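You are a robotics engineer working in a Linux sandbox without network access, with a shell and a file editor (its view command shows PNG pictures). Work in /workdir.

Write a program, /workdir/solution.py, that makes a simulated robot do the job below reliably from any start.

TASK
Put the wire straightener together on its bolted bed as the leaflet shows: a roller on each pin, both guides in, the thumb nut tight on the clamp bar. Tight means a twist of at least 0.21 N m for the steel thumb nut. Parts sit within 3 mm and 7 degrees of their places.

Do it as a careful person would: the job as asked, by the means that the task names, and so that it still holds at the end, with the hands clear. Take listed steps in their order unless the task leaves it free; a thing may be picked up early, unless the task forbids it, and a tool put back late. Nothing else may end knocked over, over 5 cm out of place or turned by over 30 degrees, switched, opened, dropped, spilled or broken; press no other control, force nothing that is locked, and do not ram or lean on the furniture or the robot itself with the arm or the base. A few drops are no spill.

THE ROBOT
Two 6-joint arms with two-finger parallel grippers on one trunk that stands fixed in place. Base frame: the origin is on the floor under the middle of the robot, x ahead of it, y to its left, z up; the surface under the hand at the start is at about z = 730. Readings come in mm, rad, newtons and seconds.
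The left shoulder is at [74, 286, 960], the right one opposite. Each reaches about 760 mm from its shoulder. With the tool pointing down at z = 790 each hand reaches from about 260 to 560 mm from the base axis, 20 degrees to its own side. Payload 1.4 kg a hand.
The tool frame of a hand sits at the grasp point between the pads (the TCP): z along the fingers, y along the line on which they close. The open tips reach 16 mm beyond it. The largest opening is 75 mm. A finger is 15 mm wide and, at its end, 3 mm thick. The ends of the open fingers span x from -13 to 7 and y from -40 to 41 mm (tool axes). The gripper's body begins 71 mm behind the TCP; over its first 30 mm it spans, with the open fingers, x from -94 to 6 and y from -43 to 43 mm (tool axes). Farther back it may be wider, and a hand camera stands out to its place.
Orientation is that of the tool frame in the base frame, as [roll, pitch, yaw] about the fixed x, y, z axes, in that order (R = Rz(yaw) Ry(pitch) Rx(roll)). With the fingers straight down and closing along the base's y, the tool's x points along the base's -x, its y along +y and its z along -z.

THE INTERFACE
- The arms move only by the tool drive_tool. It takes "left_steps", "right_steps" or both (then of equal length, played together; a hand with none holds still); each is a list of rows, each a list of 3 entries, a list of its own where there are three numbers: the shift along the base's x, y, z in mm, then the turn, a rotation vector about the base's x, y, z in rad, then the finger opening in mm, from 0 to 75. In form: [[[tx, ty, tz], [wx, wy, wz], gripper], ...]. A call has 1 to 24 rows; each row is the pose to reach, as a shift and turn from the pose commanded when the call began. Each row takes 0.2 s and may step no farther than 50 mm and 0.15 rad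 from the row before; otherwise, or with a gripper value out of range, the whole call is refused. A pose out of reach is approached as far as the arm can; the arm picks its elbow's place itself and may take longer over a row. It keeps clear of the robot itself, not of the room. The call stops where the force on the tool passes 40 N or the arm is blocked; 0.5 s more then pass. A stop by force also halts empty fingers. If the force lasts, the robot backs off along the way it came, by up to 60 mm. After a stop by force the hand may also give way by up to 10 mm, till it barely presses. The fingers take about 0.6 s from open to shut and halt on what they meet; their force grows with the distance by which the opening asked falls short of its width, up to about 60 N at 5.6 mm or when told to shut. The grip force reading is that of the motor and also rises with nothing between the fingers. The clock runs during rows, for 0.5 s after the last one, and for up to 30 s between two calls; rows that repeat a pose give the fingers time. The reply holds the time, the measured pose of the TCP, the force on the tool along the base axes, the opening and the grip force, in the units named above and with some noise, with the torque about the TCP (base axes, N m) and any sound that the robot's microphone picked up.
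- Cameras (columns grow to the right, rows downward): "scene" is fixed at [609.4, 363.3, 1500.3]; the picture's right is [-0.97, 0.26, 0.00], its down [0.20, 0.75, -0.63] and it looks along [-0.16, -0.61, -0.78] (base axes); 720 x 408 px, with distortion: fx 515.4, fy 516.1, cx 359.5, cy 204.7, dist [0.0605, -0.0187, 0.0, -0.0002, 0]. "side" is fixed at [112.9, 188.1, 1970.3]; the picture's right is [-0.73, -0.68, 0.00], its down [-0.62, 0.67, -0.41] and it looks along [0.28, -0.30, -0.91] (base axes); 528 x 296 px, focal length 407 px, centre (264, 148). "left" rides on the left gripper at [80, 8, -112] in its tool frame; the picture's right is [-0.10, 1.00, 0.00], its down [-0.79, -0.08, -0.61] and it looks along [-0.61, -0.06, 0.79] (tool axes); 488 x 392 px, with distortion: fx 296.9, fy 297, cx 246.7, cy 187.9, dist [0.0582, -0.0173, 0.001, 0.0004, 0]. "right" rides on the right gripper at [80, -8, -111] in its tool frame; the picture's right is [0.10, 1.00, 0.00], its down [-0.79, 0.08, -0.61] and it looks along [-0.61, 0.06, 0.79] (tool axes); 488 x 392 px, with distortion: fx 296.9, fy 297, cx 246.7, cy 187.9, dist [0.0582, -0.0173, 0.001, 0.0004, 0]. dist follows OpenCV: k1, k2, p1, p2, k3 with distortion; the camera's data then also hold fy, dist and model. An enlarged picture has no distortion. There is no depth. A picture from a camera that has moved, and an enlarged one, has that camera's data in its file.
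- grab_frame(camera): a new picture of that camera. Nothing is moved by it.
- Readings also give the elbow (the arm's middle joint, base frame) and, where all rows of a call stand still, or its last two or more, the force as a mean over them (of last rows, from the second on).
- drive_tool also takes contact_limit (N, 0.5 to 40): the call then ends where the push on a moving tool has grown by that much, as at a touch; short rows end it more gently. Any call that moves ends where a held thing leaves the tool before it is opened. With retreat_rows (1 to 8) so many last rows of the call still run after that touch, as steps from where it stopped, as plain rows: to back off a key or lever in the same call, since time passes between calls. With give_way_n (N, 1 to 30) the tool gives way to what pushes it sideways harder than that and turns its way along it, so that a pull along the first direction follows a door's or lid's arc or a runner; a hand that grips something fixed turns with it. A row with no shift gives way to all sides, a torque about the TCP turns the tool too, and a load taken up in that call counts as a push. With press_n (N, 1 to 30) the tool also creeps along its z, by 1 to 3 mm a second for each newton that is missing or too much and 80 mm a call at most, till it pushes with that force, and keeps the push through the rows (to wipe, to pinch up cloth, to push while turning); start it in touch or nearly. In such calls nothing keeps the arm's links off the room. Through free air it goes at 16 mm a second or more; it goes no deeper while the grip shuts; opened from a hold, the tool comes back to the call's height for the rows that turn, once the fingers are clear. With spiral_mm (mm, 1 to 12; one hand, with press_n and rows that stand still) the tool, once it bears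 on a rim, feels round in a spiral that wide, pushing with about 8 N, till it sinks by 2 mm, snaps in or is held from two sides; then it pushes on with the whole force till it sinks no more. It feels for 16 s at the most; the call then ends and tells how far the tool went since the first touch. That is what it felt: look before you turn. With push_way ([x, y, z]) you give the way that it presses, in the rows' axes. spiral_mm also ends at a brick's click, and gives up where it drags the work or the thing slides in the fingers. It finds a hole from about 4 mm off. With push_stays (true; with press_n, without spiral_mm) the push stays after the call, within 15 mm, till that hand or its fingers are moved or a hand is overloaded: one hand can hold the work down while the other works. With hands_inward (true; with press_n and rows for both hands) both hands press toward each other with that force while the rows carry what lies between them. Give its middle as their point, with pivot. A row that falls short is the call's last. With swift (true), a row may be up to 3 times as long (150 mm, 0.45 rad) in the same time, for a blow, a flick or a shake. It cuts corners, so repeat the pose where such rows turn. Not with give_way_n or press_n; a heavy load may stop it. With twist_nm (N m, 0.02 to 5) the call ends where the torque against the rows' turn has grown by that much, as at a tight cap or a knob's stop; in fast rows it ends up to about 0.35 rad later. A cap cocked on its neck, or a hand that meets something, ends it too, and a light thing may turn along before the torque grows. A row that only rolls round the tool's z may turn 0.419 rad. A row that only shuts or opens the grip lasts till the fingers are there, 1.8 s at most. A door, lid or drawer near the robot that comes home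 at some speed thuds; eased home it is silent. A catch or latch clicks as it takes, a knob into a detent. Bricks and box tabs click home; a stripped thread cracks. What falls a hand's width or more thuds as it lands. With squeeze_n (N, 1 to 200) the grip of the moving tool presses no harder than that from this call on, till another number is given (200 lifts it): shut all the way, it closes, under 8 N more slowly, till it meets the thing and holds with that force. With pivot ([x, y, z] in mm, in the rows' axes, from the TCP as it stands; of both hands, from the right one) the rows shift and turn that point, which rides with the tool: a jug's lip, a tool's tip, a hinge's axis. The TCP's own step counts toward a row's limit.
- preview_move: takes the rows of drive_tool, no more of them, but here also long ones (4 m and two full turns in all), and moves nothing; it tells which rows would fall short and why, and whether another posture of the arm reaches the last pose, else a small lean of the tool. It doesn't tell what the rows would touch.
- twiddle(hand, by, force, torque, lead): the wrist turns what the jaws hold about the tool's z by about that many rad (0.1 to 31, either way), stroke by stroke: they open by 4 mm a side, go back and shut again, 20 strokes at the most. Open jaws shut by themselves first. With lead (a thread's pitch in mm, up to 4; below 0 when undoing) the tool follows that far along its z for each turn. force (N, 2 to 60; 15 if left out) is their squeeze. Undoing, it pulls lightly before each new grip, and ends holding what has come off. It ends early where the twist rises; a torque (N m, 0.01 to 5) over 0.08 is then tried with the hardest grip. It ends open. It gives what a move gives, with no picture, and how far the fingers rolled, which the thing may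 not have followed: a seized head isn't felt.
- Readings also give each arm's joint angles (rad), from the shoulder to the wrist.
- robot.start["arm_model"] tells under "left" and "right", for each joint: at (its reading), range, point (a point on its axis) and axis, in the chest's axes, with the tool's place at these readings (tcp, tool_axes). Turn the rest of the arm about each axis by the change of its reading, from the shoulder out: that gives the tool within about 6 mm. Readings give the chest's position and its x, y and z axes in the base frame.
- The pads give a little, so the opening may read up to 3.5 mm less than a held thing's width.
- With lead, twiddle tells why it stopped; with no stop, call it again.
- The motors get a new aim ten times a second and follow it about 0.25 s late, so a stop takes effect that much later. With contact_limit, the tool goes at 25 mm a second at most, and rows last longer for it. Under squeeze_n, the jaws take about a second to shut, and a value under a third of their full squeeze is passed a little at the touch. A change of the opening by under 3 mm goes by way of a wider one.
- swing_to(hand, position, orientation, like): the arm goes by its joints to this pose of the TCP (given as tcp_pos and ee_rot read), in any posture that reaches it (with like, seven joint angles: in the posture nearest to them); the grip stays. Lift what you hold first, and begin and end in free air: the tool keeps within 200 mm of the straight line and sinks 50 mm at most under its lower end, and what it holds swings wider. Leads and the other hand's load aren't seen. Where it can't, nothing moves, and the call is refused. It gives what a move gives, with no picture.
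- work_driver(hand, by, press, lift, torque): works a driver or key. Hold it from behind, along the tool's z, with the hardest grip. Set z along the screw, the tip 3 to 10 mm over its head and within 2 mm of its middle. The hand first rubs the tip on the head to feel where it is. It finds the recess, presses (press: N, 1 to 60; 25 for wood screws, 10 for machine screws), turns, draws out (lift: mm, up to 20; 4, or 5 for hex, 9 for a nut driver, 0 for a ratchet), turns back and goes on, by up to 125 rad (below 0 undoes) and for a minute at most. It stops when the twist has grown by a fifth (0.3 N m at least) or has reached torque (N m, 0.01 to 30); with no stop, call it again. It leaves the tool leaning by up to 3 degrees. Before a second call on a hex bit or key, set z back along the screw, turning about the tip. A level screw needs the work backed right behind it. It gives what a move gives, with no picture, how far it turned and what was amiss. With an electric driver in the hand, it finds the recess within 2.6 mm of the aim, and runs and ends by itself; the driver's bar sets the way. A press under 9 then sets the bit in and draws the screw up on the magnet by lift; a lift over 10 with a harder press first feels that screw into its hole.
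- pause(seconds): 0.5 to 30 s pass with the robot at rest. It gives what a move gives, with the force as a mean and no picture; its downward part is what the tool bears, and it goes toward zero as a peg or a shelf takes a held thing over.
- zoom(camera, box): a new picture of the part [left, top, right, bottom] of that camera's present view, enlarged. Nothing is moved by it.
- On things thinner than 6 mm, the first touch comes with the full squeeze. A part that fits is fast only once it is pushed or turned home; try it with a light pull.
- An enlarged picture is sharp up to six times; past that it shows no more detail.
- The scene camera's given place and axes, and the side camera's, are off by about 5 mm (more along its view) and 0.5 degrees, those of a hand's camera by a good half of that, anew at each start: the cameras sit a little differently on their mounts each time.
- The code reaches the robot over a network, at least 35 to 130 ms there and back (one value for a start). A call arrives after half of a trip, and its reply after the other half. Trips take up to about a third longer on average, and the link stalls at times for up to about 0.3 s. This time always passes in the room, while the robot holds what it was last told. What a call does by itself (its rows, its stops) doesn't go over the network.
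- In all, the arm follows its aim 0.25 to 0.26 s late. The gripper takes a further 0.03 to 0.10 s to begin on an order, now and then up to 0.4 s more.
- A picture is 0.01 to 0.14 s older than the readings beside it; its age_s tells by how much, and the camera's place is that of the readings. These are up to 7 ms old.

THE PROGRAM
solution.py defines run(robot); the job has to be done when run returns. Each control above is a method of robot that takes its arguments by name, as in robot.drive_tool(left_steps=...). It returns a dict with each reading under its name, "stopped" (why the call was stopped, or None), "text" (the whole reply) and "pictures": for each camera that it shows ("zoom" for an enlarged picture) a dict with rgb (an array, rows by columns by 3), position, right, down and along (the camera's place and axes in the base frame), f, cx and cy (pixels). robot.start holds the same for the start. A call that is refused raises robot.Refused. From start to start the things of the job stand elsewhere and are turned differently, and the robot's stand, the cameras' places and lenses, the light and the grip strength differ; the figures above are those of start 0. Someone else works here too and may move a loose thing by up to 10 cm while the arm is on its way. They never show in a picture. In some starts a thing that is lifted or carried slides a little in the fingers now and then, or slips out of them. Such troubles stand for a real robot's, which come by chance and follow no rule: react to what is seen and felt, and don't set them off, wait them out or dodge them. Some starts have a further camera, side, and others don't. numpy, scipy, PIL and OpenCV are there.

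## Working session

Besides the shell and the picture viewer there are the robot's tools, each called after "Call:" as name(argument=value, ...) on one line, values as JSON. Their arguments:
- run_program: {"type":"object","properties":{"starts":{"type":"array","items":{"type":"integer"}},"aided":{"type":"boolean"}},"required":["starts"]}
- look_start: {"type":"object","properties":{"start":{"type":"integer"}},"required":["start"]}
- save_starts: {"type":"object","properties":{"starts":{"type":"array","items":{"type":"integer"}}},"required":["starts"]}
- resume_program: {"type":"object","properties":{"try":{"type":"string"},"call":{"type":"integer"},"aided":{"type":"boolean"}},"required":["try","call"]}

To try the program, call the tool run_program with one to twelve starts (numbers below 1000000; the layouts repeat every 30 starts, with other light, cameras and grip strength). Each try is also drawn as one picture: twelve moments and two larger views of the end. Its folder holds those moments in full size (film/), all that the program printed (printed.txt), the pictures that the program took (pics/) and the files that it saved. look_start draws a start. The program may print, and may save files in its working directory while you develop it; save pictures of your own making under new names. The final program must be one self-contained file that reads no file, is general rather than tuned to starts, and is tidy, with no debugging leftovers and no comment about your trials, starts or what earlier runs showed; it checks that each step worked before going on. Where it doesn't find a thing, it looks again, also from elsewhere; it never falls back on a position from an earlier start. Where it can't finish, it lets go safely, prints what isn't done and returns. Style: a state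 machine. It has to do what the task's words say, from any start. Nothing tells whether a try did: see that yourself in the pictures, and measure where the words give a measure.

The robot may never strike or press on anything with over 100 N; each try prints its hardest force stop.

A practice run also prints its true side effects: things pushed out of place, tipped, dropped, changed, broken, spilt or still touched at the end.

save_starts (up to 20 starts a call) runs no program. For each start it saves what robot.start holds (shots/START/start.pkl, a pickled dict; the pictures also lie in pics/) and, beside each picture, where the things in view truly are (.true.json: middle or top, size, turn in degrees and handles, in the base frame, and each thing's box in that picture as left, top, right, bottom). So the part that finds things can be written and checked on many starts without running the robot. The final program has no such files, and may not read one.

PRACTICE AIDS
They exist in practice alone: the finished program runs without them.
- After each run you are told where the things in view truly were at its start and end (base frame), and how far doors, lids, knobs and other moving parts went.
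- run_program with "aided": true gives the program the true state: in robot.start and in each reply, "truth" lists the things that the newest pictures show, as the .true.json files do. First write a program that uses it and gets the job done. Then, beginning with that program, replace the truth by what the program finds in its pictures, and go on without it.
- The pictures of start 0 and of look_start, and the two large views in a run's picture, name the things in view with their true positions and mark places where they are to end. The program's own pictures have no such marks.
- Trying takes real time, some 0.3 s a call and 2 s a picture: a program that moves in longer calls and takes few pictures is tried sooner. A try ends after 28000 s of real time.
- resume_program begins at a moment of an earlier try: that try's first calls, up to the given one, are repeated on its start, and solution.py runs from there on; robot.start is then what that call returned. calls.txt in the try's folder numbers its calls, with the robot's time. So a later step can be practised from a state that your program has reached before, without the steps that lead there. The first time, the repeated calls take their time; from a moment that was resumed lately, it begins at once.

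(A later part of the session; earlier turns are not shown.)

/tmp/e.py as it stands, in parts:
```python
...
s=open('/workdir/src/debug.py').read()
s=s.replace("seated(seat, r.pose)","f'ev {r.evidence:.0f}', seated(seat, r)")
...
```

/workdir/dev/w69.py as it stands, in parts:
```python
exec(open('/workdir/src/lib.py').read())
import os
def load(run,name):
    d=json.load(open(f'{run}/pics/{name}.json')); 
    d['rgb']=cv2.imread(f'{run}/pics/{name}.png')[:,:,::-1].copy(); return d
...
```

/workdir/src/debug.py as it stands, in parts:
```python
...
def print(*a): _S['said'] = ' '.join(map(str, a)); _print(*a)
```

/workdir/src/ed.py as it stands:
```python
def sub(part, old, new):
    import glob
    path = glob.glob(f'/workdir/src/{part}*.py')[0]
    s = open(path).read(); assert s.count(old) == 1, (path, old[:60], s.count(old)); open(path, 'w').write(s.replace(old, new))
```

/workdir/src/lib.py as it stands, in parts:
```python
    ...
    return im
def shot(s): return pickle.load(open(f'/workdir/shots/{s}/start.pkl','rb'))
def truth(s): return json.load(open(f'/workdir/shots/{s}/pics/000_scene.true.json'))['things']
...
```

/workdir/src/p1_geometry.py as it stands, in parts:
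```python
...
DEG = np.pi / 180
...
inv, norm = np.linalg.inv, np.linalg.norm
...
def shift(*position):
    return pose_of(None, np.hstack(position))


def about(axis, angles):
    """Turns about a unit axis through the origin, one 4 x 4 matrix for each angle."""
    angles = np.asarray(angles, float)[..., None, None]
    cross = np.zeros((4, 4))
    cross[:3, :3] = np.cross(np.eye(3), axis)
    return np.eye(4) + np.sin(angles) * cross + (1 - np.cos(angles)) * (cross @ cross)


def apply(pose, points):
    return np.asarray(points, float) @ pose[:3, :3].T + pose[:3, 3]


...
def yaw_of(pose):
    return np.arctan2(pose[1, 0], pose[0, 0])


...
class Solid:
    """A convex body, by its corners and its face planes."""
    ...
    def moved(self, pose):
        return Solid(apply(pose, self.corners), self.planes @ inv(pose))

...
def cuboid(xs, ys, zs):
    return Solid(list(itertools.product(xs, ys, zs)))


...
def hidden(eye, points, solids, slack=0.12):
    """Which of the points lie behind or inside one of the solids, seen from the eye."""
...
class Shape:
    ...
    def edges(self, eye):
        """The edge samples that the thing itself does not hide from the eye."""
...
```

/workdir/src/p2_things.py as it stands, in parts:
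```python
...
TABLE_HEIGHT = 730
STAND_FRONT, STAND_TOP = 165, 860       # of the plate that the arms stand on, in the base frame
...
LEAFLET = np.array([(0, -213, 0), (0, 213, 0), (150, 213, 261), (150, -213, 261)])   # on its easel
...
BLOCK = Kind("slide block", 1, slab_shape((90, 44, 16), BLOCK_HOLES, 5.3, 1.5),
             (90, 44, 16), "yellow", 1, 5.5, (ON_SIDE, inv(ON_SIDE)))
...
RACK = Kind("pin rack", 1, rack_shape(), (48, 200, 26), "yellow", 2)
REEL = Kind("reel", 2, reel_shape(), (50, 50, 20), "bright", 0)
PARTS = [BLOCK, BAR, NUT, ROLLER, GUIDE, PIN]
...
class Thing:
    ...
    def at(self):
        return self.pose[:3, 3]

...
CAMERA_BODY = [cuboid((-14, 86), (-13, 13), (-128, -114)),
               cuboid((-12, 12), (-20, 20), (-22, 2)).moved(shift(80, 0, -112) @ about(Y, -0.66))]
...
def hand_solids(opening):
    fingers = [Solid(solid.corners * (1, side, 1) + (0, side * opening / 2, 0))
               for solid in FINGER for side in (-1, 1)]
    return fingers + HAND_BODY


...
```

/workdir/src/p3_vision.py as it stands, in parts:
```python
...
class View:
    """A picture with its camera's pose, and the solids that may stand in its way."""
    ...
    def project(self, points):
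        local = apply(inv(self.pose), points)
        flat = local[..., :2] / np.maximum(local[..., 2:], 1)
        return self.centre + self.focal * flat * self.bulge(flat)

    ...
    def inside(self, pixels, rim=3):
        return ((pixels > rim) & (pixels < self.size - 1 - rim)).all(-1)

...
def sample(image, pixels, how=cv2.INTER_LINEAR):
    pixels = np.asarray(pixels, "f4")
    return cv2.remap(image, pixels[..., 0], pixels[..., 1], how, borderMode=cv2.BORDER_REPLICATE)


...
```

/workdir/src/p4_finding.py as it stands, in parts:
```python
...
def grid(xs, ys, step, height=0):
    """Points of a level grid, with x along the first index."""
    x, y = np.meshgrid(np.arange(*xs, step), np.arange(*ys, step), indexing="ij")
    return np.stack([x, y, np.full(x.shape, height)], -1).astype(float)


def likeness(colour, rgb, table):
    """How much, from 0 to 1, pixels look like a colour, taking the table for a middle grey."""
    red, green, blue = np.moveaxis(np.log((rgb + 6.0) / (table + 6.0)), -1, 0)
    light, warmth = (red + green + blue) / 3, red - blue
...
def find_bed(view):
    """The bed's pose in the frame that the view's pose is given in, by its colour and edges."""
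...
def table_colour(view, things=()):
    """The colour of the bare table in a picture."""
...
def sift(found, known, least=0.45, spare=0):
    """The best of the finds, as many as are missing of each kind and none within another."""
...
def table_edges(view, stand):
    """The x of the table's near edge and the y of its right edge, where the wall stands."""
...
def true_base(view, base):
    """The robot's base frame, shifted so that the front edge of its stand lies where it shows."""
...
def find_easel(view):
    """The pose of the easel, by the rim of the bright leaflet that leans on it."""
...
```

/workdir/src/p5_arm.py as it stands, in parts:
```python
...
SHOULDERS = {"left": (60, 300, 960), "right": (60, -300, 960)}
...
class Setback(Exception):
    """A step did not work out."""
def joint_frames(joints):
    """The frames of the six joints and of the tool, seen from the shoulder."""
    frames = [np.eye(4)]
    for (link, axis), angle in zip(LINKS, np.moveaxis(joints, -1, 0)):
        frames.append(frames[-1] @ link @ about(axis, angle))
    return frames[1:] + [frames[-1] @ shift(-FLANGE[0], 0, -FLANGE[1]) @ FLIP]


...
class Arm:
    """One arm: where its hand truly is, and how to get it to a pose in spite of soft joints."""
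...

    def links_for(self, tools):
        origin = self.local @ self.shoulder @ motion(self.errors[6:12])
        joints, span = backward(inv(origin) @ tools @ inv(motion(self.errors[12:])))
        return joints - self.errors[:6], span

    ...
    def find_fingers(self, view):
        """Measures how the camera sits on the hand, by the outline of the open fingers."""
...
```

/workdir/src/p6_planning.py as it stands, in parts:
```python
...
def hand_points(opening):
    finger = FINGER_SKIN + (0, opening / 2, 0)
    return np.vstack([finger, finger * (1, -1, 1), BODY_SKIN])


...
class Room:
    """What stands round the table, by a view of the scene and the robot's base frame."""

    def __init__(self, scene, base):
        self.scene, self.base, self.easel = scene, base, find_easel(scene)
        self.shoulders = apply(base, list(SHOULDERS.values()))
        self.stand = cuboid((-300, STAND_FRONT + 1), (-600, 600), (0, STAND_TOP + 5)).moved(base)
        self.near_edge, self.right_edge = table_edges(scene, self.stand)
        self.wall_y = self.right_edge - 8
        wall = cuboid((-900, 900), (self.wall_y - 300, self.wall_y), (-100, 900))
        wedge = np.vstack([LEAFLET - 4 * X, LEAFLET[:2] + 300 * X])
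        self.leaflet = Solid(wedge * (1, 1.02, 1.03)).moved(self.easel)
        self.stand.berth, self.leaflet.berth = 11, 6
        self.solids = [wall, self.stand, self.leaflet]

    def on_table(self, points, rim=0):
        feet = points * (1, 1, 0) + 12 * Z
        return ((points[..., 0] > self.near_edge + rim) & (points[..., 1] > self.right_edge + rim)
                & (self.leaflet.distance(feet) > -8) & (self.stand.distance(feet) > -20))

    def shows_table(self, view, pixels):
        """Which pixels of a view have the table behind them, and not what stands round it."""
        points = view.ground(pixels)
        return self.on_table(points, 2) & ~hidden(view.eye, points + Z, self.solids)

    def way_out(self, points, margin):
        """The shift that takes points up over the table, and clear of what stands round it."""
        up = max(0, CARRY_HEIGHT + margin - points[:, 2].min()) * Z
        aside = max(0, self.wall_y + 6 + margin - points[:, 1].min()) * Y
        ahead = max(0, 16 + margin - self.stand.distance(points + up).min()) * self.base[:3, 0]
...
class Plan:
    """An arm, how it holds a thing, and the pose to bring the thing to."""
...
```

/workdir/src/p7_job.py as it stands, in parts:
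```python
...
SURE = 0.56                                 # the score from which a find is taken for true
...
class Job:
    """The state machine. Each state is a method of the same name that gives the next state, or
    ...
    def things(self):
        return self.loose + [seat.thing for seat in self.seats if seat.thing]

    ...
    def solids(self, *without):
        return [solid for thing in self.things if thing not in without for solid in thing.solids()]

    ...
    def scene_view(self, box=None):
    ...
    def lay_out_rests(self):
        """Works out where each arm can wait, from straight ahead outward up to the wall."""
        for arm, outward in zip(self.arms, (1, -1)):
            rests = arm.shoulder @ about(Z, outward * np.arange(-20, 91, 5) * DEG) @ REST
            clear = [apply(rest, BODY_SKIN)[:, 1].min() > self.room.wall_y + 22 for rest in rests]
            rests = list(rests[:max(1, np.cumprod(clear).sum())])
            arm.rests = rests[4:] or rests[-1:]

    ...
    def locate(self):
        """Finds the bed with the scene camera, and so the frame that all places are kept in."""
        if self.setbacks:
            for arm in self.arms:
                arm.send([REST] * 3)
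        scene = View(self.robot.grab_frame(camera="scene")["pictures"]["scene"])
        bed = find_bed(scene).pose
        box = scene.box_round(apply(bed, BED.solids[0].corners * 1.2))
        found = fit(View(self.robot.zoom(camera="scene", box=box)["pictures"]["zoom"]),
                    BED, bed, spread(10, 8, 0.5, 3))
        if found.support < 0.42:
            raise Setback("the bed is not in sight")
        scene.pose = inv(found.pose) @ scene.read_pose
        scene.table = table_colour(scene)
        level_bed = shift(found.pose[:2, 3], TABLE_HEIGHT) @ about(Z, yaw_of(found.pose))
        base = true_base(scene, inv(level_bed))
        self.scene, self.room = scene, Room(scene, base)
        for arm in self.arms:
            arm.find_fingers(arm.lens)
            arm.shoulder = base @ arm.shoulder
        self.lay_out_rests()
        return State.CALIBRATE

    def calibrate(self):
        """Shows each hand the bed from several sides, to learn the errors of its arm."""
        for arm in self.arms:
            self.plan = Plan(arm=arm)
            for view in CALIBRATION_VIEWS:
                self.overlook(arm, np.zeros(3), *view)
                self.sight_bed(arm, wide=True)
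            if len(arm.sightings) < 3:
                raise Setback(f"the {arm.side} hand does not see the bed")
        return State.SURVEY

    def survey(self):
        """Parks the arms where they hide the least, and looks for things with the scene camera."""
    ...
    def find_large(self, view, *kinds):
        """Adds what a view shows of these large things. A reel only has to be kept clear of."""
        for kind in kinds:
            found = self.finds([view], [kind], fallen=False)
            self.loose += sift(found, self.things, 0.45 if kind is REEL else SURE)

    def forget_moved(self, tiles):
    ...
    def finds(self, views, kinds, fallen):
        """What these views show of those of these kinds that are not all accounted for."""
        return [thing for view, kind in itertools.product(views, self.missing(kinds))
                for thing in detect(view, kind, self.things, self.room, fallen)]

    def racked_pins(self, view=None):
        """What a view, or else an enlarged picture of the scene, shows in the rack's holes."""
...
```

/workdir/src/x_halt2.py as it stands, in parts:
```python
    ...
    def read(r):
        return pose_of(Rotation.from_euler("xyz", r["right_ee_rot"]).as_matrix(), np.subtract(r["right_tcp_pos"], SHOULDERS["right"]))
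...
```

View /tmp/a.png

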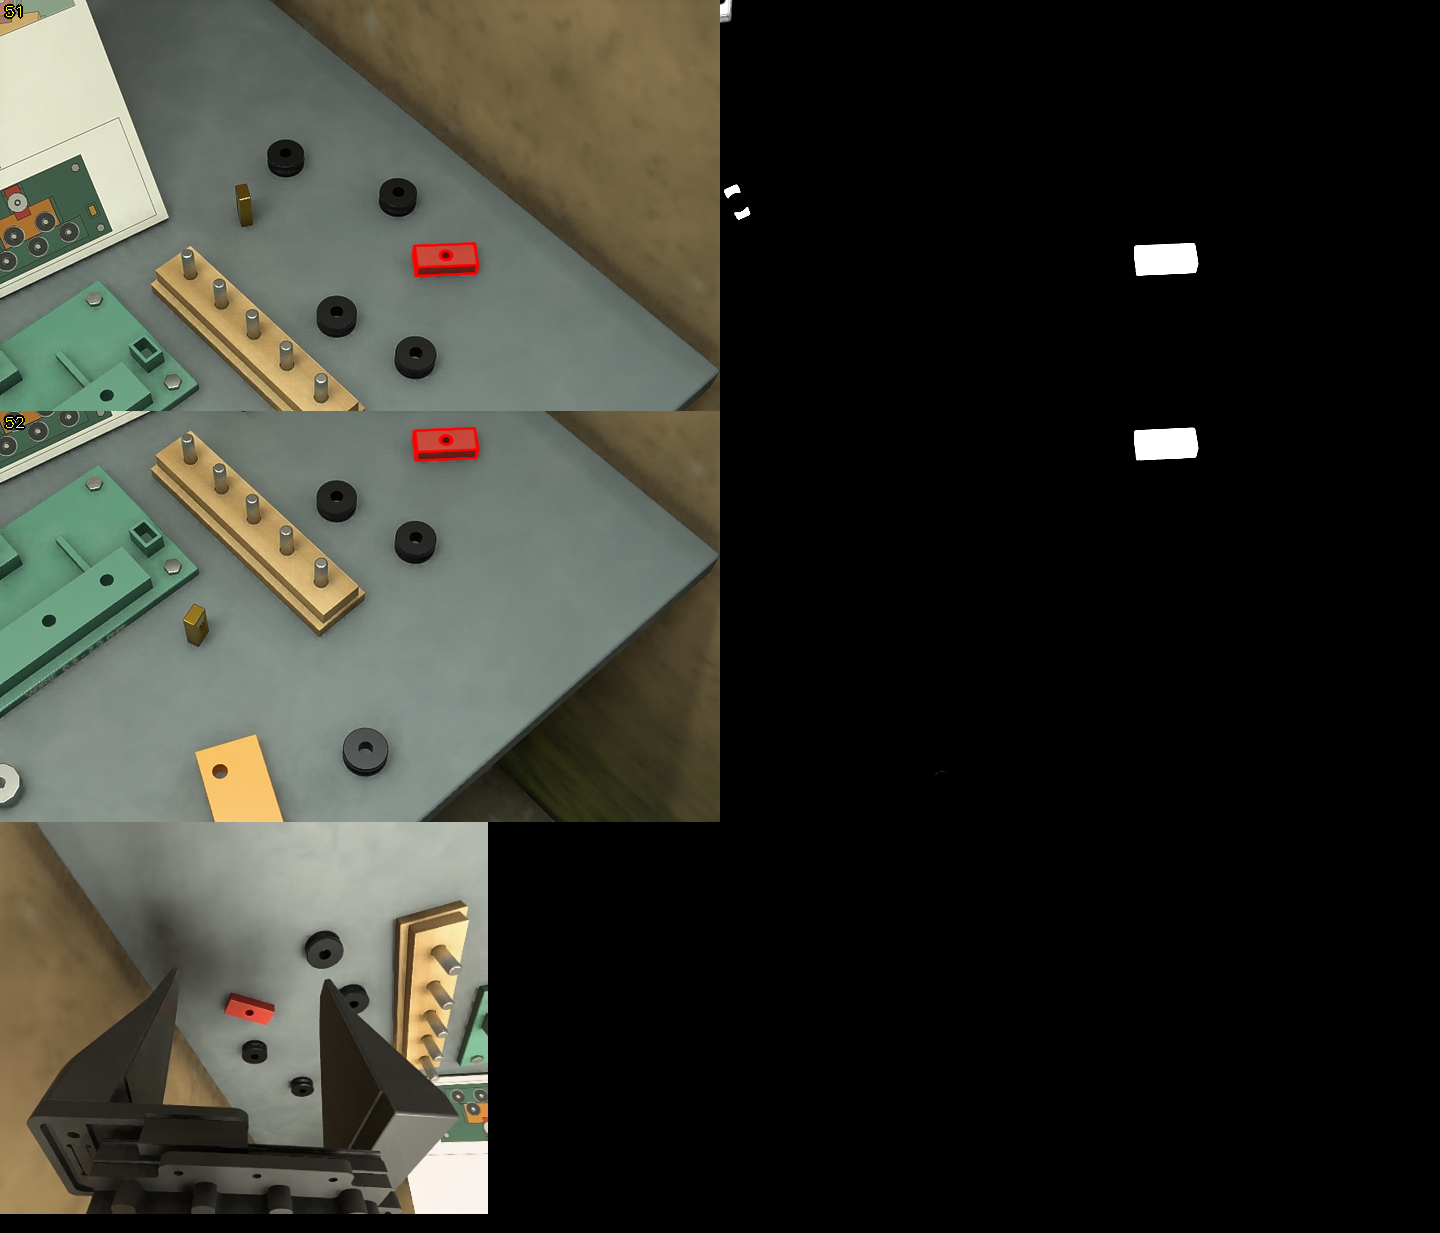

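```bash
cd /workdir; sed -n 95,189p src/p2_things.py; cat > dev/w69c.py <<'E'
__name__='x'
exec(open('/workdir/dev/w69.py').read())
run='/workdir/runs/049_start69'
class Fake:
    Refused=RuntimeError
    def __init__(s): s.start=shot(69); s.q=['001_scene','002_zoom','046_scene']+[f'{n:03d}_zoom' for n in range(47,56)]
    def grab_frame(s,camera): return {'pictures':{camera:load(run,s.q.pop(0))}}
    def zoom(s,camera,box): return {'pictures':{'zoom':load(run,s.q.pop(0))}}
job=Job(Fake()); job.park=lambda *a:None
job.locate(); job.survey()
for t in job.loose: print('loose',t.kind.name,t.at,round(t.score,2))
for t in job.leads: print('lead',t.kind.name,t.at,round(t.score,2))
E
python3 dev/w69c.py; grep -n "REEL" src/p*.py
```

```text
    """A kind of thing. Its frame lies in its middle, with z up when it stands."""
    name: str
    count: int
    shape: Shape
    size: tuple
    colour: str
    turns: int = 1              # how many turns about z leave it the same; 0 for a round thing
    bite: float = 0             # how far below its top the fingertips grip it
    falls: tuple = ()           # the turns that take it from standing to its other ways to rest

    @property
    def rests(self):
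        """The poses in which it can rest on the table at the origin, the standing one first."""
        return [shift(0, 0, abs(turn[2, :3]) @ self.size / 2) @ turn
                for turn in (np.eye(4), *self.falls)]

    @property
    def corners(self):
        return np.vstack([solid.corners for solid in self.shape.solids])


ON_SIDE, ON_HEAD = about(X, 90 * DEG), about(X, 180 * DEG)
ON_FACE = ON_SIDE @ about(Z, 90 * DEG)
HUB_ACROSS = shift(0, 0, 5) @ ON_HEAD   # puts the nut's hub on the other side of its disc
BED = bed_shape()
BLOCK = Kind("slide block", 1, slab_shape((90, 44, 16), BLOCK_HOLES, 5.3, 1.5),
             (90, 44, 16), "yellow", 1, 5.5, (ON_SIDE, inv(ON_SIDE)))
BAR = Kind("clamp bar", 1, slab_shape((21.7, 49.7, 11.7), [(0, 0)], 4.6, 1),
           (22, 50, 12), "red", 2, 8.5, (ON_FACE,))
NUT = Kind("thumb nut", 1, nut_shape(), (30, 30, 15), "grey", 0, 10, (ON_SIDE, ON_HEAD))
PIN = Kind("pin", 5, pin_shape(), (10, 10, 42), "grey", 0, 14, (ON_SIDE,))
ROLLER = Kind("roller", 5, roller_shape(), (32, 32, 14), "black", 0, 10.5, (ON_SIDE,))
GUIDE = Kind("guide", 2, guide_shape(), (10, 16, 36), "yellow", 2, 14, (ON_SIDE, ON_FACE))
RACK = Kind("pin rack", 1, rack_shape(), (48, 200, 26), "yellow", 2)
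REEL = Kind("reel", 2, reel_shape(), (50, 50, 20), "bright", 0)
PARTS = [BLOCK, BAR, NUT, ROLLER, GUIDE, PIN]


@dataclass(eq=False)
class Thing:
    kind: Kind
    pose: np.ndarray
    score: float = 1.0
    seen_from: np.ndarray = None
    top_unknown: bool = False   # a fallen guide's ends look alike but for its hole

    @property
    def at(self):
        return self.pose[:3, 3]

    @property
    def corners(self):
        return apply(self.pose, self.kind.corners)

    def solids(self):
        return self.kind.shape.placed(self.pose)


# The hand, in its tool frame. A finger is given by levels along z: its back edge (x), and how
# far its inner and its outer face lie from the plane in which the two fingers meet.
FINGER_FRONT = 6.9
FINGER_LEVELS = [(17.2, -4.4, 0, 1.63), (-12.45, -27.6, 0.24, 7.1), (-30, -44.8, 1.85, 14.4),
                 (-50, -92, 3, 24.5), (-71, -94, 3, 24.5)]
FINGER = [Solid([(x, y, z) for z, back, *ys in pair for x in (FINGER_FRONT, back) for y in ys])
          for pair in zip(FINGER_LEVELS, FINGER_LEVELS[1:])]
HAND_BODY = [cuboid((-94, 12), (-50, 50), (-90, -68)),
             prism(polygon(32, 8, -44, 0), (-200, -90))]
CAMERA_BODY = [cuboid((-14, 86), (-13, 13), (-128, -114)),
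               cuboid((-12, 12), (-20, 20), (-22, 2)).moved(shift(80, 0, -112) @ about(Y, -0.66))]


def hand_distance(points, opening):
    """How far points in the tool frame lie from the fingers and from the hand's body."""
    mirrored = np.stack([points[..., 0], abs(points[..., 1]) - opening / 2, points[..., 2]], -1)
    fingers = [solid.distance(mirrored) for solid in FINGER]
    return np.min([*fingers, HAND_BODY[0].distance(points)], 0)


def hand_solids(opening):
    fingers = [Solid(solid.corners * (1, side, 1) + (0, side * opening / 2, 0))
               for solid in FINGER for side in (-1, 1)]
    return fingers + HAND_BODY


def finger_outline(opening):
    """The edges of the fingers that stand out against what lies beyond them."""
    outline = Shape(1)
    for side in (-1, 1):
        half = side * opening / 2
        front = [(FINGER_FRONT, half + side * outer, z) for z, _, _, outer in FINGER_LEVELS[:3]]
        back = [(x, half + side * inner, z) for z, x, inner, _ in FINGER_LEVELS[:3]]
        outline.line(*front)
        outline.line(*back)
        outline.line(front[0], back[0])
    return outline
loose pin rack [ -66.6  -169.84   13.15] 0.78
loose slide block [-232.55  -20.94    8.06] 0.79
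loose reel [-103.99 -339.57   10.03] 0.45
loose pin [-104.76 -170.64   33.14] 0.74
loose pin [-142.2  -172.18   33.02] 0.74
loose pin [   9.72 -167.9    33.22] 0.68
loose pin [ -66.27 -169.97   33.12] 0.68
loose pin [ -28.37 -168.84   33.16] 0.67
loose roller [  65.04 -313.68    6.78] 0.79
loose roller [-259.4  -111.03    7.21] 0.78
loose roller [ -30.91 -356.96    7.87] 0.78
loose roller [-155.94 -258.44    6.87] 0.76
loose roller [ -87.06 -237.29    6.92] 0.76
loose guide [  40.94 -247.63   17.97] 0.76
loose thumb nut [-111.36   97.3     6.07] 0.74
loose guide [-106.39  -80.74   17.97] 0.67
lead guide [-250.69  -42.06   17.95] 0.45
lead guide [-236.71  -48.13   17.97] 0.42
lead roller [-49.34 -99.05   6.96] 0.34
src/p2_things.py:129:REEL = Kind("reel", 2, reel_shape(), (50, 50, 20), "bright", 0)
src/p7_job.py:437:        self.find_large(self.scene, RACK, BLOCK, REEL)
src/p7_job.py:449:        self.find_large(self.scene, RACK, REEL)
src/p7_job.py:458:            self.loose += sift(found, self.things, 0.45 if kind is REEL else SURE)
```

```bash
cd /workdir; grep -n "^class Solid" -A48 src/p1_geometry.py; grep -n "^def hidden" -A22 src/p1_geometry.py; grep -n "^def cuboid" -A6 src/p1_geometry.py; cat src/ed.py; grep -n "Room(\|table_edges(" src/*.py; for r in runs/0{36,37,38,39,40,47,48,49}_*; do echo -n "$r "; done; nproc; ls shots | tr '\n' ' '
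```

```text
90:class Solid:
91-    """A convex body, by its corners and its face planes."""
92-    berth = 3                           # how wide a berth the hands would rather give it
93-
94-    def __init__(self, corners, planes=None):
95-        self.corners = np.asarray(corners, float)
96-        if planes is None:
97-            planes = np.unique(ConvexHull(self.corners).equations.round(5), axis=0)
98-        self.planes = planes
99-
100-    def moved(self, pose):
101-        return Solid(apply(pose, self.corners), self.planes @ inv(pose))
102-
103-    def distance(self, points):
104-        return (points @ self.planes[:, :3].T + self.planes[:, 3]).max(-1)
105-
106-    def skin(self, step):
107-        """Points about one step apart all over the surface."""
108-        found = []
109-        for triangle in self.corners[ConvexHull(self.corners).simplices]:
110-            n = int(np.ceil(norm(triangle - triangle[[1, 2, 0]], axis=1).max() / step * 2))
111-            shares = [(i, j, n - i - j) for i in range(n + 1) for j in range(n + 1 - i)]
112-            found.append(np.array(shares) / n @ triangle)
113-        kept = list(self.corners)
114-        for point in np.vstack(found):
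115-            if norm(np.array(kept) - point, axis=1).min() > step * 0.85:
116-                kept.append(point)
117-        return np.array(kept)
118-
119-
120-def cuboid(xs, ys, zs):
121-    return Solid(list(itertools.product(xs, ys, zs)))
122-
123-
124-def polygon(radius, sides, x=0, y=0):
125-    angles = (np.arange(sides) + 0.5) * 2 * np.pi / sides
126-    return np.c_[x + radius * np.cos(angles), y + radius * np.sin(angles)]
127-
128-
129-def prism(outline, zs):
130-    return Solid([(x, y, z) for x, y in outline for z in zs])
131-
132-
133-def hidden(eye, points, solids, slack=0.12):
134-    """Which of the points lie behind or inside one of the solids, seen from the eye."""
135-    if not solids or not len(points):
136-        return np.zeros(len(points), bool)
137-    planes = np.vstack([solid.planes for solid in solids])
138-    starts = np.cumsum([0] + [len(solid.planes) for solid in solids[:-1]])
133:def hidden(eye, points, solids, slack=0.12):
134-    """Which of the points lie behind or inside one of the solids, seen from the eye."""
135-    if not solids or not len(points):
136-        return np.zeros(len(points), bool)
137-    planes = np.vstack([solid.planes for solid in solids])
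138-    starts = np.cumsum([0] + [len(solid.planes) for solid in solids[:-1]])
139-    here = points @ planes[:, :3].T + planes[:, 3] + slack
140-    change = planes[:, :3] @ eye + planes[:, 3] + slack - here
141-    crossing = -here / np.where(abs(change) < 1e-9, 1e-9, change)
142-    enter = np.maximum.reduceat(np.where(change <= -1e-9, crossing, 0), starts, axis=1)
143-    leave = np.minimum.reduceat(np.where(change > -1e-9, crossing, 1), starts, axis=1)
144-    return (leave > np.maximum(enter, 0)).any(1)
145-
146-
147-class Shape:
148-    """The edges and the solids of a rigid thing, in its own frame."""
149-
150-    def __init__(self, step):
151-        self.step = step
152-        self.samples = np.empty((0, 6))     # point and tangent
153-        self.rounds = []                    # cylinders, whose outline depends on the eye
154-        self.solids = []
155-
120:def cuboid(xs, ys, zs):
121-    return Solid(list(itertools.product(xs, ys, zs)))
122-
123-
124-def polygon(radius, sides, x=0, y=0):
125-    angles = (np.arange(sides) + 0.5) * 2 * np.pi / sides
126-    return np.c_[x + radius * np.cos(angles), y + radius * np.sin(angles)]
def sub(part, old, new):
    import glob
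    path = glob.glob(f'/workdir/src/{part}*.py')[0]
    s = open(path).read(); assert s.count(old) == 1, (path, old[:60], s.count(old)); open(path, 'w').write(s.replace(old, new))
src/p4_finding.py:308:def table_edges(view, stand):
src/p6_planning.py:36:        self.near_edge, self.right_edge = table_edges(scene, self.stand)
src/p7_job.py:397:        self.scene, self.room = scene, Room(scene, base)
src/p7_job.py:435:        self.room = Room(self.scene, self.room.base)
runs/036_start33 runs/036_start35 runs/036_start37 runs/036_start39 runs/037_start20 runs/037_start21 runs/037_start22 runs/037_start23 runs/037_start24 runs/038_start25 runs/038_start26 runs/038_start27 runs/038_start28 runs/038_start29 runs/039_start27 runs/040_start27 runs/047_start57 runs/047_start58 runs/047_start59 runs/047_start60 runs/047_start61 runs/048_start62 runs/048_start63 runs/048_start64 runs/048_start65 runs/048_start66 runs/049_start67 runs/049_start68 runs/049_start69 runs/049_start70 runs/049_start71 runs/049_start72 runs/049_start73 runs/049_start74 runs/049_start75 runs/049_start76 2
0 1 10 11 12 13 14 15 16 17 18 19 2 3 30 31 32 33 34 35 36 37 38 39 4 40 41 42 43 44 45 46 47 48 49 5 6 69 7 8 9 
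```

Call:
save_starts(starts=[399,429,459,489,519,410,411,412,413,414,415,416,417,418,419,400,401,402,403,404])

```text
shots/399: start.pkl, pics/000_scene.true.json, pics/000_right.true.json, pics/000_left.true.json, pics/000_side.true.json
shots/429: start.pkl, pics/000_scene.true.json, pics/000_right.true.json, pics/000_left.true.json, pics/000_side.true.json
shots/459: start.pkl, pics/000_scene.true.json, pics/000_right.true.json, pics/000_left.true.json, pics/000_side.true.json
shots/489: start.pkl, pics/000_scene.true.json, pics/000_right.true.json, pics/000_left.true.json, pics/000_side.true.json
shots/519: start.pkl, pics/000_scene.true.json, pics/000_right.true.json, pics/000_left.true.json, pics/000_side.true.json
shots/410: start.pkl, pics/000_scene.true.json, pics/000_right.true.json, pics/000_left.true.json, pics/000_side.true.json
shots/411: start.pkl, pics/000_scene.true.json, pics/000_right.true.json, pics/000_left.true.json, pics/000_side.true.json
shots/412: start.pkl, pics/000_scene.true.json, pics/000_right.true.json, pics/000_left.true.json, pics/000_side.true.json
shots/413: start.pkl, pics/000_scene.true.json, pics/000_right.true.json, pics/000_left.true.json, pics/000_side.true.json
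shots/414: start.pkl, pics/000_scene.true.json, pics/000_right.true.json, pics/000_left.true.json, pics/000_side.true.json
shots/415: start.pkl, pics/000_scene.true.json, pics/000_right.true.json, pics/000_left.true.json, pics/000_side.true.json
shots/416: start.pkl, pics/000_scene.true.json, pics/000_right.true.json, pics/000_left.true.json, pics/000_side.true.json
shots/417: start.pkl, pics/000_scene.true.json, pics/000_right.true.json, pics/000_left.true.json, pics/000_side.true.json
shots/418: start.pkl, pics/000_scene.true.json, pics/000_right.true.json, pics/000_left.true.json, pics/000_side.true.json
shots/419: start.pkl, pics/000_scene.true.json, pics/000_right.true.json, pics/000_left.true.json, pics/000_side.true.json
shots/400: start.pkl, pics/000_scene.true.json, pics/000_right.true.json, pics/000_left.true.json, pics/000_side.true.json
shots/401: start.pkl, pics/000_scene.true.json, pics/000_right.true.json, pics/000_left.true.json, pics/000_side.true.json
shots/402: start.pkl, pics/000_scene.true.json, pics/000_right.true.json, pics/000_left.true.json, pics/000_side.true.json
shots/403: start.pkl, pics/000_scene.true.json, pics/000_right.true.json, pics/000_left.true.json, pics/000_side.true.json
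shots/404: start.pkl, pics/000_scene.true.json, pics/000_right.true.json, pics/000_left.true.json, pics/000_side.true.json
```

```bash
cd /workdir; cp -r src old/src_049; cat > dev/edges.py <<'E'
exec(open('/workdir/src/lib.py').read())
import os
class R: pass
def arm_solids(arm,r):
    joints=apply(arm.shoulder,[f[:3,3] for f in joint_frames(arm.links)[:-1]])
    cube=cuboid(*[(-r,r)]*3).corners
    return [Solid(np.vstack([a+cube,b+cube])) for a,b in zip(joints,joints[1:])]+[Solid((apply(arm.tool,hand_points(75))[:,None]+cube*0.3).reshape(-1,3))]
def edges2(view,screens):
    points=grid((-450,120),(-600,200),3); pixels=view.project(points); seen=view.inside(pixels)
    seen[seen]=~hidden(view.eye,points[seen],screens)
    bare=np.where(seen,likeness("table",sample(view.rgb,pixels),view.table)-0.45,-0.01)
    xs,ys=points[:,0,0],points[0,:,1]
    near=xs[np.cumsum(bare[::-1,ys>-330].mean(1))[::-1].argmax()]
    right=ys[np.cumsum(bare[xs>-230,::-1].mean(0))[::-1].argmax()]
    return near,right
cache='/tmp/edges.pkl'; C=pickle.load(open(cache,'rb')) if os.path.exists(cache) else {}
names=sorted(map(int,os.listdir('/workdir/shots')))
k=int(sys.argv[1])
for s in names[k::2]:
    r=R(); r.start=shot(s); scene=View(r.start['pictures']['scene'])
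    bed=find_bed(scene).pose
    scene.pose=inv(bed)@scene.read_pose; scene.table=table_colour(scene)
    base=true_base(scene,inv(shift(bed[:2,3],TABLE_HEIGHT)@about(Z,yaw_of(bed))))
    stand=cuboid((-300,STAND_FRONT+1),(-600,600),(0,STAND_TOP+5)).moved(base)
    arms=[Arm(r,side) for side in SHOULDERS]
    for a in arms: a.shoulder=base@a.shoulder
    out=[table_edges(scene,stand)]+[edges2(scene,[stand]+[x for a in arms for x in arm_solids(a,rr)]) for rr in (45,65)]
    print(s,s%30,'yaw',round(yaw_of(bed)/DEG),'eye',scene.read_pose[:3,3].round(),np.array(out).tolist(),flush=True)
    pickle.dump(dict(pose=scene.pose,base=base),open(f'/tmp/edge_{s}.pkl','wb'))
E
(python3 dev/edges.py 0 > /tmp/e0.txt 2>&1 &  python3 dev/edges.py 1 > /tmp/e1.txt 2>&1; wait); cat /tmp/e0.txt /tmp/e1.txt | sort -n
```

```text
0 0 yaw 0 eye [ 609.  363. 1500.] [[-318.0, -429.0], [-318.0, -429.0], [-318.0, -429.0]]
1 1 yaw 1 eye [ 819.  630. 1798.] [[-450.0, -432.0], [-306.0, -432.0], [-303.0, -432.0]]
2 2 yaw 0 eye [ 624.  475. 1510.] [[-315.0, -432.0], [-318.0, -432.0], [-318.0, -432.0]]
3 3 yaw 0 eye [ 755.  545. 1361.] [[-318.0, -429.0], [-318.0, -429.0], [-318.0, -429.0]]
4 4 yaw 0 eye [ 305.  561. 1378.] [[-318.0, -408.0], [-318.0, -429.0], [-318.0, -429.0]]
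5 5 yaw 0 eye [ 964.  -79. 1601.] [[-321.0, -432.0], [-321.0, -432.0], [-321.0, -432.0]]
6 6 yaw 0 eye [ 557.  581. 1497.] [[-318.0, -432.0], [-318.0, -432.0], [-318.0, -432.0]]
7 7 yaw 0 eye [ 839.  417. 1459.] [[-318.0, -432.0], [-318.0, -432.0], [-318.0, -432.0]]
8 8 yaw 0 eye [ 735.  526. 1388.] [[-315.0, -429.0], [-315.0, -429.0], [-315.0, -429.0]]
9 9 yaw 45 eye [ 310.  692. 1515.] [[-312.0, -429.0], [-315.0, -429.0], [-315.0, -429.0]]
10 10 yaw 0 eye [ 872.  377. 1387.] [[-450.0, -432.0], [-303.0, -432.0], [-303.0, -432.0]]
11 11 yaw 0 eye [ 654.  490. 1482.] [[-450.0, -432.0], [-303.0, -432.0], [-303.0, -432.0]]
12 12 yaw 0 eye [ 916.  874. 1508.] [[-315.0, -429.0], [-315.0, -429.0], [-315.0, -429.0]]
13 13 yaw 0 eye [ 883.  380. 1438.] [[-318.0, -432.0], [-318.0, -432.0], [-318.0, -432.0]]
14 14 yaw 0 eye [ 150.  439. 1672.] [[-321.0, -432.0], [-321.0, -432.0], [-321.0, -432.0]]
15 15 yaw -1 eye [ 549.  401. 1620.] [[-321.0, -432.0], [-321.0, -432.0], [-321.0, -432.0]]
16 16 yaw -1 eye [ 669.  462. 1431.] [[-315.0, -432.0], [-318.0, -432.0], [-318.0, -432.0]]
17 17 yaw 0 eye [ 822.  287. 1491.] [[-315.0, -432.0], [-315.0, -432.0], [-315.0, -432.0]]
18 18 yaw 0 eye [ 621.  486. 1460.] [[-315.0, -432.0], [-315.0, -432.0], [-315.0, -432.0]]
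19 19 yaw 0 eye [ 816.  338. 1535.] [[-450.0, -435.0], [-306.0, -435.0], [-306.0, -435.0]]
30 0 yaw 0 eye [ 576.  482. 1382.] [[-318.0, -429.0], [-318.0, -429.0], [-318.0, -429.0]]
31 1 yaw 0 eye [  18.  -12. 1484.] [[-450.0, -435.0], [-261.0, -435.0], [-261.0, -384.0]]
32 2 yaw 0 eye [ 190.  836. 1639.] [[-318.0, -429.0], [-318.0, -432.0], [-318.0, -432.0]]
33 3 yaw 0 eye [ 668.  618. 1306.] [[-318.0, -429.0], [-318.0, -429.0], [-318.0, -429.0]]
34 4 yaw 0 eye [ 826.  452. 1343.] [[-315.0, -429.0], [-315.0, -429.0], [-315.0, -429.0]]
35 5 yaw 0 eye [ 551.  532. 1458.] [[-318.0, -432.0], [-318.0, -432.0], [-318.0, -432.0]]
36 6 yaw -1 eye [ 971.  147. 1565.] [[-318.0, -435.0], [-318.0, -435.0], [-318.0, -435.0]]
37 7 yaw 0 eye [ 931. -154. 1612.] [[-318.0, -435.0], [-318.0, -435.0], [-318.0, -435.0]]
38 8 yaw 0 eye [ 883. -297. 1602.] [[-318.0, -432.0], [-318.0, -432.0], [-318.0, -432.0]]
39 9 yaw 46 eye [  18.   19. 1485.] [[-321.0, -435.0], [-321.0, -435.0], [-321.0, -435.0]]
40 10 yaw 0 eye [ 793.  442. 1384.] [[-450.0, -432.0], [-303.0, -432.0], [-303.0, -432.0]]
41 11 yaw 0 eye [ 851.  409. 1436.] [[-450.0, -429.0], [-303.0, -429.0], [-303.0, -429.0]]
42 12 yaw 0 eye [ 899.  468. 1414.] [[-315.0, -429.0], [-315.0, -429.0], [-315.0, -429.0]]
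43 13 yaw 0 eye [ 285.  445. 1575.] [[-318.0, -429.0], [-318.0, -429.0], [-318.0, -429.0]]
44 14 yaw 0 eye [ 148.  480. 1644.] [[-318.0, -432.0], [-318.0, -432.0], [-318.0, -432.0]]
45 15 yaw 0 eye [ 822.  447. 1488.] [[-318.0, -432.0], [-318.0, -432.0], [-318.0, -432.0]]
46 16 yaw 0 eye [ 120.  816. 1481.] [[-318.0, -429.0], [-318.0, -429.0], [-318.0, -429.0]]
47 17 yaw 0 eye [ 631.  417. 1476.] [[-318.0, -432.0], [-318.0, -432.0], [-318.0, -432.0]]
48 18 yaw 0 eye [ 878.  426. 1888.] [[-318.0, -432.0], [-318.0, -432.0], [-318.0, -432.0]]
49 19 yaw 0 eye [ 120.  933. 1533.] [[-450.0, -432.0], [-300.0, -432.0], [-300.0, -432.0]]
69 9 yaw 45 eye [  20.    4. 1485.] [[-321.0, -600.0], [-321.0, -441.0], [-321.0, -345.0]]
399 9 yaw 45 eye [ 806.  358. 1619.] [[-321.0, -435.0], [-321.0, -435.0], [-321.0, -435.0]]
400 10 yaw 0 eye [ 833.  182. 1556.] [[-450.0, -429.0], [-303.0, -429.0], [-303.0, -429.0]]
401 11 yaw 0 eye [ 683.  287. 1635.] [[-300.0, -432.0], [-297.0, -432.0], [-297.0, -432.0]]
402 12 yaw 0 eye [ 814.  718. 1766.] [[-315.0, -426.0], [-315.0, -426.0], [-315.0, -426.0]]
403 13 yaw 0 eye [ 220.  752. 1762.] [[-321.0, -435.0], [-321.0, -435.0], [-321.0, -435.0]]
404 14 yaw 0 eye [ 911.  382. 1421.] [[-318.0, -429.0], [-318.0, -429.0], [-318.0, -429.0]]
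410 20 yaw 0 eye [ 883.  455. 1786.] [[-318.0, -429.0], [-318.0, -429.0], [-318.0, -429.0]]
411 21 yaw 0 eye [ 140.  857. 1491.] [[-321.0, -432.0], [-321.0, -432.0], [-321.0, -432.0]]
412 22 yaw 0 eye [ 474.  500. 1545.] [[-318.0, -432.0], [-318.0, -432.0], [-318.0, -432.0]]
413 23 yaw 0 eye [ 965.  592. 1369.] [[-318.0, -429.0], [-318.0, -429.0], [-318.0, -429.0]]
414 24 yaw 0 eye [ 948.  216. 1548.] [[-318.0, -432.0], [-318.0, -432.0], [-318.0, -432.0]]
415 25 yaw 0 eye [ 977.  431. 1373.] [[-318.0, -435.0], [-318.0, -435.0], [-318.0, -435.0]]
416 26 yaw 45 eye [ 578.  578. 1600.] [[-318.0, -432.0], [-318.0, -432.0], [-318.0, -432.0]]
417 27 yaw 0 eye [ 674.  521. 1372.] [[-450.0, -429.0], [-300.0, -429.0], [-300.0, -429.0]]
418 28 yaw 0 eye [ 571.  562. 1470.] [[-318.0, -432.0], [-318.0, -432.0], [-318.0, -432.0]]
419 29 yaw 0 eye [ 862.  273. 1505.] [[-450.0, -432.0], [-303.0, -432.0], [-303.0, -432.0]]
429 9 yaw 45 eye [  20.   12. 1485.] [[-321.0, -600.0], [-321.0, -462.0], [-321.0, -360.0]]
459 9 yaw 45 eye [  20.    1. 1484.] [[-321.0, -600.0], [-321.0, -303.0], [-321.0, -246.0]]
489 9 yaw 45 eye [  21.    4. 1485.] [[-321.0, -600.0], [-321.0, -348.0], [-321.0, -267.0]]
519 9 yaw 45 eye [ 338.  812. 1352.] [[-261.0, -429.0], [-318.0, -429.0], [-318.0, -429.0]]
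```

```bash
cd /workdir/src; grep -n "room\.scene\|room\.easel\|room\.base\|near_edge\|right_edge\|wall_y" p*.py debug.py; python3 - <<'E'
from ed import sub
sub('p4','''def table_edges(view, stand):
    """The x of the table's near edge and the y of its right edge, where the wall stands."""
    step = 3
    points = grid((-450, 120), (-600, 200), step)
    pixels = view.project(points)
    seen = view.inside(pixels)
    seen[seen] = ~hidden(view.eye, points[seen], [stand])
    bare = (likeness("table", sample(view.rgb, pixels), view.table) - 0.45) * seen
    xs, ys = points[:, 0, 0], points[0, :, 1]
    near = xs[np.cumsum(bare[::-1, ys > -330].mean(1))[::-1].argmax()]
    right = ys[np.cumsum(bare[xs > -230, ::-1].mean(0))[::-1].argmax()]
    return min(near, -150), min(right, -250)
''','''def table_votes(view, screens):
    """Whether a view has table (above 0) or none (below 0) at each point of the edge grid."""
    pixels = view.project(EDGE_GRID)
    seen = view.inside(pixels)
    seen[seen] = ~hidden(view.eye, EDGE_GRID[seen], screens)
    return (likeness("table", sample(view.rgb, pixels), view.table) - 0.45) * seen


def table_edges(votes):
    """The x of the table's near edge and the y of its right edge. The wall stands at that one,
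    so it is taken to lie no farther out than the table has been seen."""
    xs, ys = EDGE_GRID[:, 0, 0], EDGE_GRID[0, :, 1]
    near = xs[np.cumsum(votes[::-1, ys > -330].mean(1))[::-1].argmax()]
    right = ys[np.cumsum(votes[xs > -230, ::-1].mean(0) - 0.01)[::-1].argmax()]
    return min(near, -150), min(right, -250)
''')
sub('p4','''    return np.stack([x, y, np.full(x.shape, height)], -1).astype(float)

''','''    return np.stack([x, y, np.full(x.shape, height)], -1).astype(float)


EDGE_GRID = grid((-450, 120), (-600, 200), 3)       # where the table's edges are looked for

''')
sub('p5','''    def links_for(self, tools):
''','''    def solids(self):
        """Ample solids round the arm and its hand, as they stand."""
        joints = apply(self.shoulder, [frame[:3, 3] for frame in joint_frames(self.links)[:-1]])
        hand = apply(self.tool, np.vstack([s.corners for s in hand_solids(75) + CAMERA_BODY]))
        cube = cuboid(*[(-1, 1)] * 3).corners
        cores = [(pair, 65) for pair in np.stack([joints[:-1], joints[1:]], 1)] + [(hand, 25)]
        return [Solid((core[:, None] + half * cube).reshape(-1, 3)) for core, half in cores]

    def links_for(self, tools):
''')
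sub('p6','''    """What stands round the table, by a view of the scene and the robot's base frame."""

    def __init__(self, scene, base):
        self.scene, self.base, self.easel = scene, base, find_easel(scene)
        self.shoulders = apply(base, list(SHOULDERS.values()))
        self.stand = cuboid((-300, STAND_FRONT + 1), (-600, 600), (0, STAND_TOP + 5)).moved(base)
        self.near_edge, self.right_edge = table_edges(scene, self.stand)
        self.wall_y = self.right_edge - 8
        wall = cuboid((-900, 900), (self.wall_y - 300, self.wall_y), (-100, 900))
        wedge = np.vstack([LEAFLET - 4 * X, LEAFLET[:2] + 300 * X])
        self.leaflet = Solid(wedge * (1, 1.02, 1.03)).moved(self.easel)
        self.stand.berth, self.leaflet.berth = 11, 6
        self.solids = [wall, self.stand, self.leaflet]
''','''    """What stands round the table, by a view of the scene and the robot's base frame."""

    def __init__(self, scene, base, arms, votes=0):
        self.scene, self.base, self.easel = scene, base, find_easel(scene)
        self.shoulders = apply(base, list(SHOULDERS.values()))
        self.stand = cuboid((-300, STAND_FRONT + 1), (-600, 600), (0, STAND_TOP + 5)).moved(base)
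        wedge = np.vstack([LEAFLET - 4 * X, LEAFLET[:2] + 300 * X])
        self.leaflet = Solid(wedge * (1, 1.02, 1.03)).moved(self.easel)
        self.stand.berth, self.leaflet.berth = 11, 6
        self.votes = votes              # what all views so far have shown of the table
        self.place_edges(scene, arms)

    def place_edges(self, view, arms):
        """Takes in what one more view shows of the table past the arms, which are as grey."""
        screens = [self.stand] + [solid for arm in arms for solid in arm.solids()]
        self.votes = self.votes + table_votes(view, screens)
        self.near_edge, self.right_edge = table_edges(self.votes)
        self.wall_y = self.right_edge - 8
        wall = cuboid((-900, 900), (self.wall_y - 300, self.wall_y), (-100, 900))
        self.solids = [wall, self.stand, self.leaflet]
''')
sub('p7','''        self.scene, self.room = scene, Room(scene, base)
        for arm in self.arms:
            arm.find_fingers(arm.lens)
            arm.shoulder = base @ arm.shoulder
        self.lay_out_rests()
''','''        for arm in self.arms:
            arm.find_fingers(arm.lens)
            arm.shoulder = base @ shift(SHOULDERS[arm.side])
        self.scene, self.room = scene, Room(scene, base, self.arms)
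        self.lay_out_rests()
''')
sub('p7','''        """Shows each hand the bed from several sides, to learn the errors of its arm."""
        for arm in self.arms:
            self.plan = Plan(arm=arm)
''','''        """Shows each hand the bed from several sides, to learn the errors of its arm. The arm by
        the wall goes first, so that the wall is seen past it before it has to wait there."""
        for arm in [arm for arm in reversed(self.arms) if len(arm.sightings) < 3]:
            self.plan = Plan(arm=arm)
''')
sub('p7','''                raise Setback(f"the {arm.side} hand does not see the bed")
''','''                raise Setback(f"the {arm.side} hand does not see the bed")
            self.room.place_edges(self.scene_view(), self.arms)
            self.lay_out_rests()
''')
sub('p7','''        self.room = Room(self.scene, self.room.base)
        self.lay_out_rests()
        self.find_large(self.scene, RACK, BLOCK, REEL)
        pins = self.racked_pins()
        self.loose += sift(pins, self.things)
        found = self.finds(tiles, PARTS[:-1], fallen=False)
''','''        self.room = Room(self.scene, self.room.base, self.arms, self.room.votes)
        self.lay_out_rests()
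        self.find_large(self.scene, RACK, BLOCK)
        pins = self.racked_pins()
        self.loose += sift(pins, self.things)
        found = self.finds(tiles, PARTS[:-1], fallen=False)
        self.find_reels(found)
''')
sub('p7','''        self.find_large(self.scene, RACK, REEL)
        found = self.finds([self.scene], [BLOCK], fallen=True)
        found += self.finds(tiles, PARTS, fallen=True)
''','''        self.find_large(self.scene, RACK)
        found = self.finds([self.scene], [BLOCK], fallen=True)
        found += self.finds(tiles, PARTS, fallen=True)
        self.find_reels(found)
''')
sub('p7','''        """Adds what a view shows of these large things. A reel only has to be kept clear of."""
        for kind in kinds:
            found = self.finds([view], [kind], fallen=False)
            self.loose += sift(found, self.things, 0.45 if kind is REEL else SURE)
''','''        """Adds what a view shows of these large things."""
        for kind in kinds:
            self.loose += sift(self.finds([view], [kind], fallen=False), self.things, SURE)

    def find_reels(self, parts):
        """Adds the reels, to be kept clear of, but none where a part is the better match."""
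        found = self.finds([self.scene], [REEL], fallen=False)
        self.loose += [thing for thing in sift(found + parts, self.things) if thing.kind is REEL]
''')
E
cd /workdir; cat > dev/resurvey.py <<'E'
import sys,glob,os,pickle,json
src=sys.argv[1]
for f in sorted(glob.glob(src+'/p[0-9]*.py')): exec(compile(open(f).read(),f,'exec'))
np.set_printoptions(precision=0,suppress=True)
def load(run,name):
    d=json.load(open(f'{run}/pics/{name}.json')); d['rgb']=cv2.imread(f'{run}/pics/{name}.png')[:,:,::-1].copy(); return d
for run in sys.argv[2:]:
    names=[os.path.basename(p)[:-4] for p in sorted(glob.glob(run+'/pics/*.png'))]
    names=[n for n in names if not n.startswith('000')]
    i=[k for k,n in enumerate(names) if n.endswith('scene')][1]
    q=names[:2]+names[i:]
    class Fake:
        Refused=RuntimeError
        start=pickle.load(open('/workdir/shots/0/start.pkl','rb'))
        def grab_frame(s,camera): return {'pictures':{camera:load(run,q.pop(0))}}
        def zoom(s,camera,box): return {'pictures':{'zoom':load(run,q.pop(0))}}
    job=Job(Fake()); job.park=lambda *a:None
    Arm.find_fingers=lambda *a:None; Arm.solids=lambda s:[]
    job.locate()
    if hasattr(job.room,'votes'): job.room.votes=0
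    job.survey()
    c=collections.Counter(t.kind.name.split()[-1] for t in job.loose)
    print(os.path.basename(run),len(job.loose),dict(c),'reels',[(t.at[:2].round().tolist(),round(float(t.score),2)) for t in job.loose if t.kind is REEL],'leads',[(t.kind.name,round(float(t.score),2)) for t in job.leads],flush=True)
E
time python3 dev/resurvey.py src runs/049_start69
```

```text
p6_planning.py:36:        self.near_edge, self.right_edge = table_edges(scene, self.stand)
p6_planning.py:37:        self.wall_y = self.right_edge - 8
p6_planning.py:38:        wall = cuboid((-900, 900), (self.wall_y - 300, self.wall_y), (-100, 900))
p6_planning.py:46:        return ((points[..., 0] > self.near_edge + rim) & (points[..., 1] > self.right_edge + rim)
p6_planning.py:57:        aside = max(0, self.wall_y + 6 + margin - points[:, 1].min()) * Y
p6_planning.py:277:    unseen = ~room.scene.inside(room.scene.project(spots), 15)
p7_job.py:304:            clear = [apply(rest, BODY_SKIN)[:, 1].min() > self.room.wall_y + 22 for rest in rests]
p7_job.py:435:        self.room = Room(self.scene, self.room.base)
p7_job.py:867:        force = self.room.base[:3, :3] @ arm.reply[arm.side + "_wrist_force"]
debug.py:74:            out.append(f"{t['name'].split()[-1]} {apply(job.room.base, t['centre'])} yaw {t['yaw'] + yaw_of(job.room.base) / DEG:.0f} tilt {t['tilt']}")
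debug.py:78:    near = sorted(near, key=lambda t: norm(apply(job.room.base, t['centre'])[:2] - (job.plan.arm.tool[:2, 3] if at is None else at)))[:1]
debug.py:79:    return [f"truth {apply(job.room.base, t['centre'])} yaw {t['yaw'] + yaw_of(job.room.base) / DEG:.0f} tilt {t['tilt']}" for t in near]
debug.py:149:            if state is State.LOCATE and job.room: log('  ROOM', job.room.near_edge, job.room.right_edge, _pp(job.room.easel))
049_start69 16 {'rack': 1, 'block': 1, 'pin': 5, 'bar': 1, 'roller': 5, 'guide': 2, 'nut': 1} reels [] leads [('guide', 0.45), ('guide', 0.42), ('roller', 0.34)]
real	0m14.234s
user	0m19.235s
sys	0m0.294s
```

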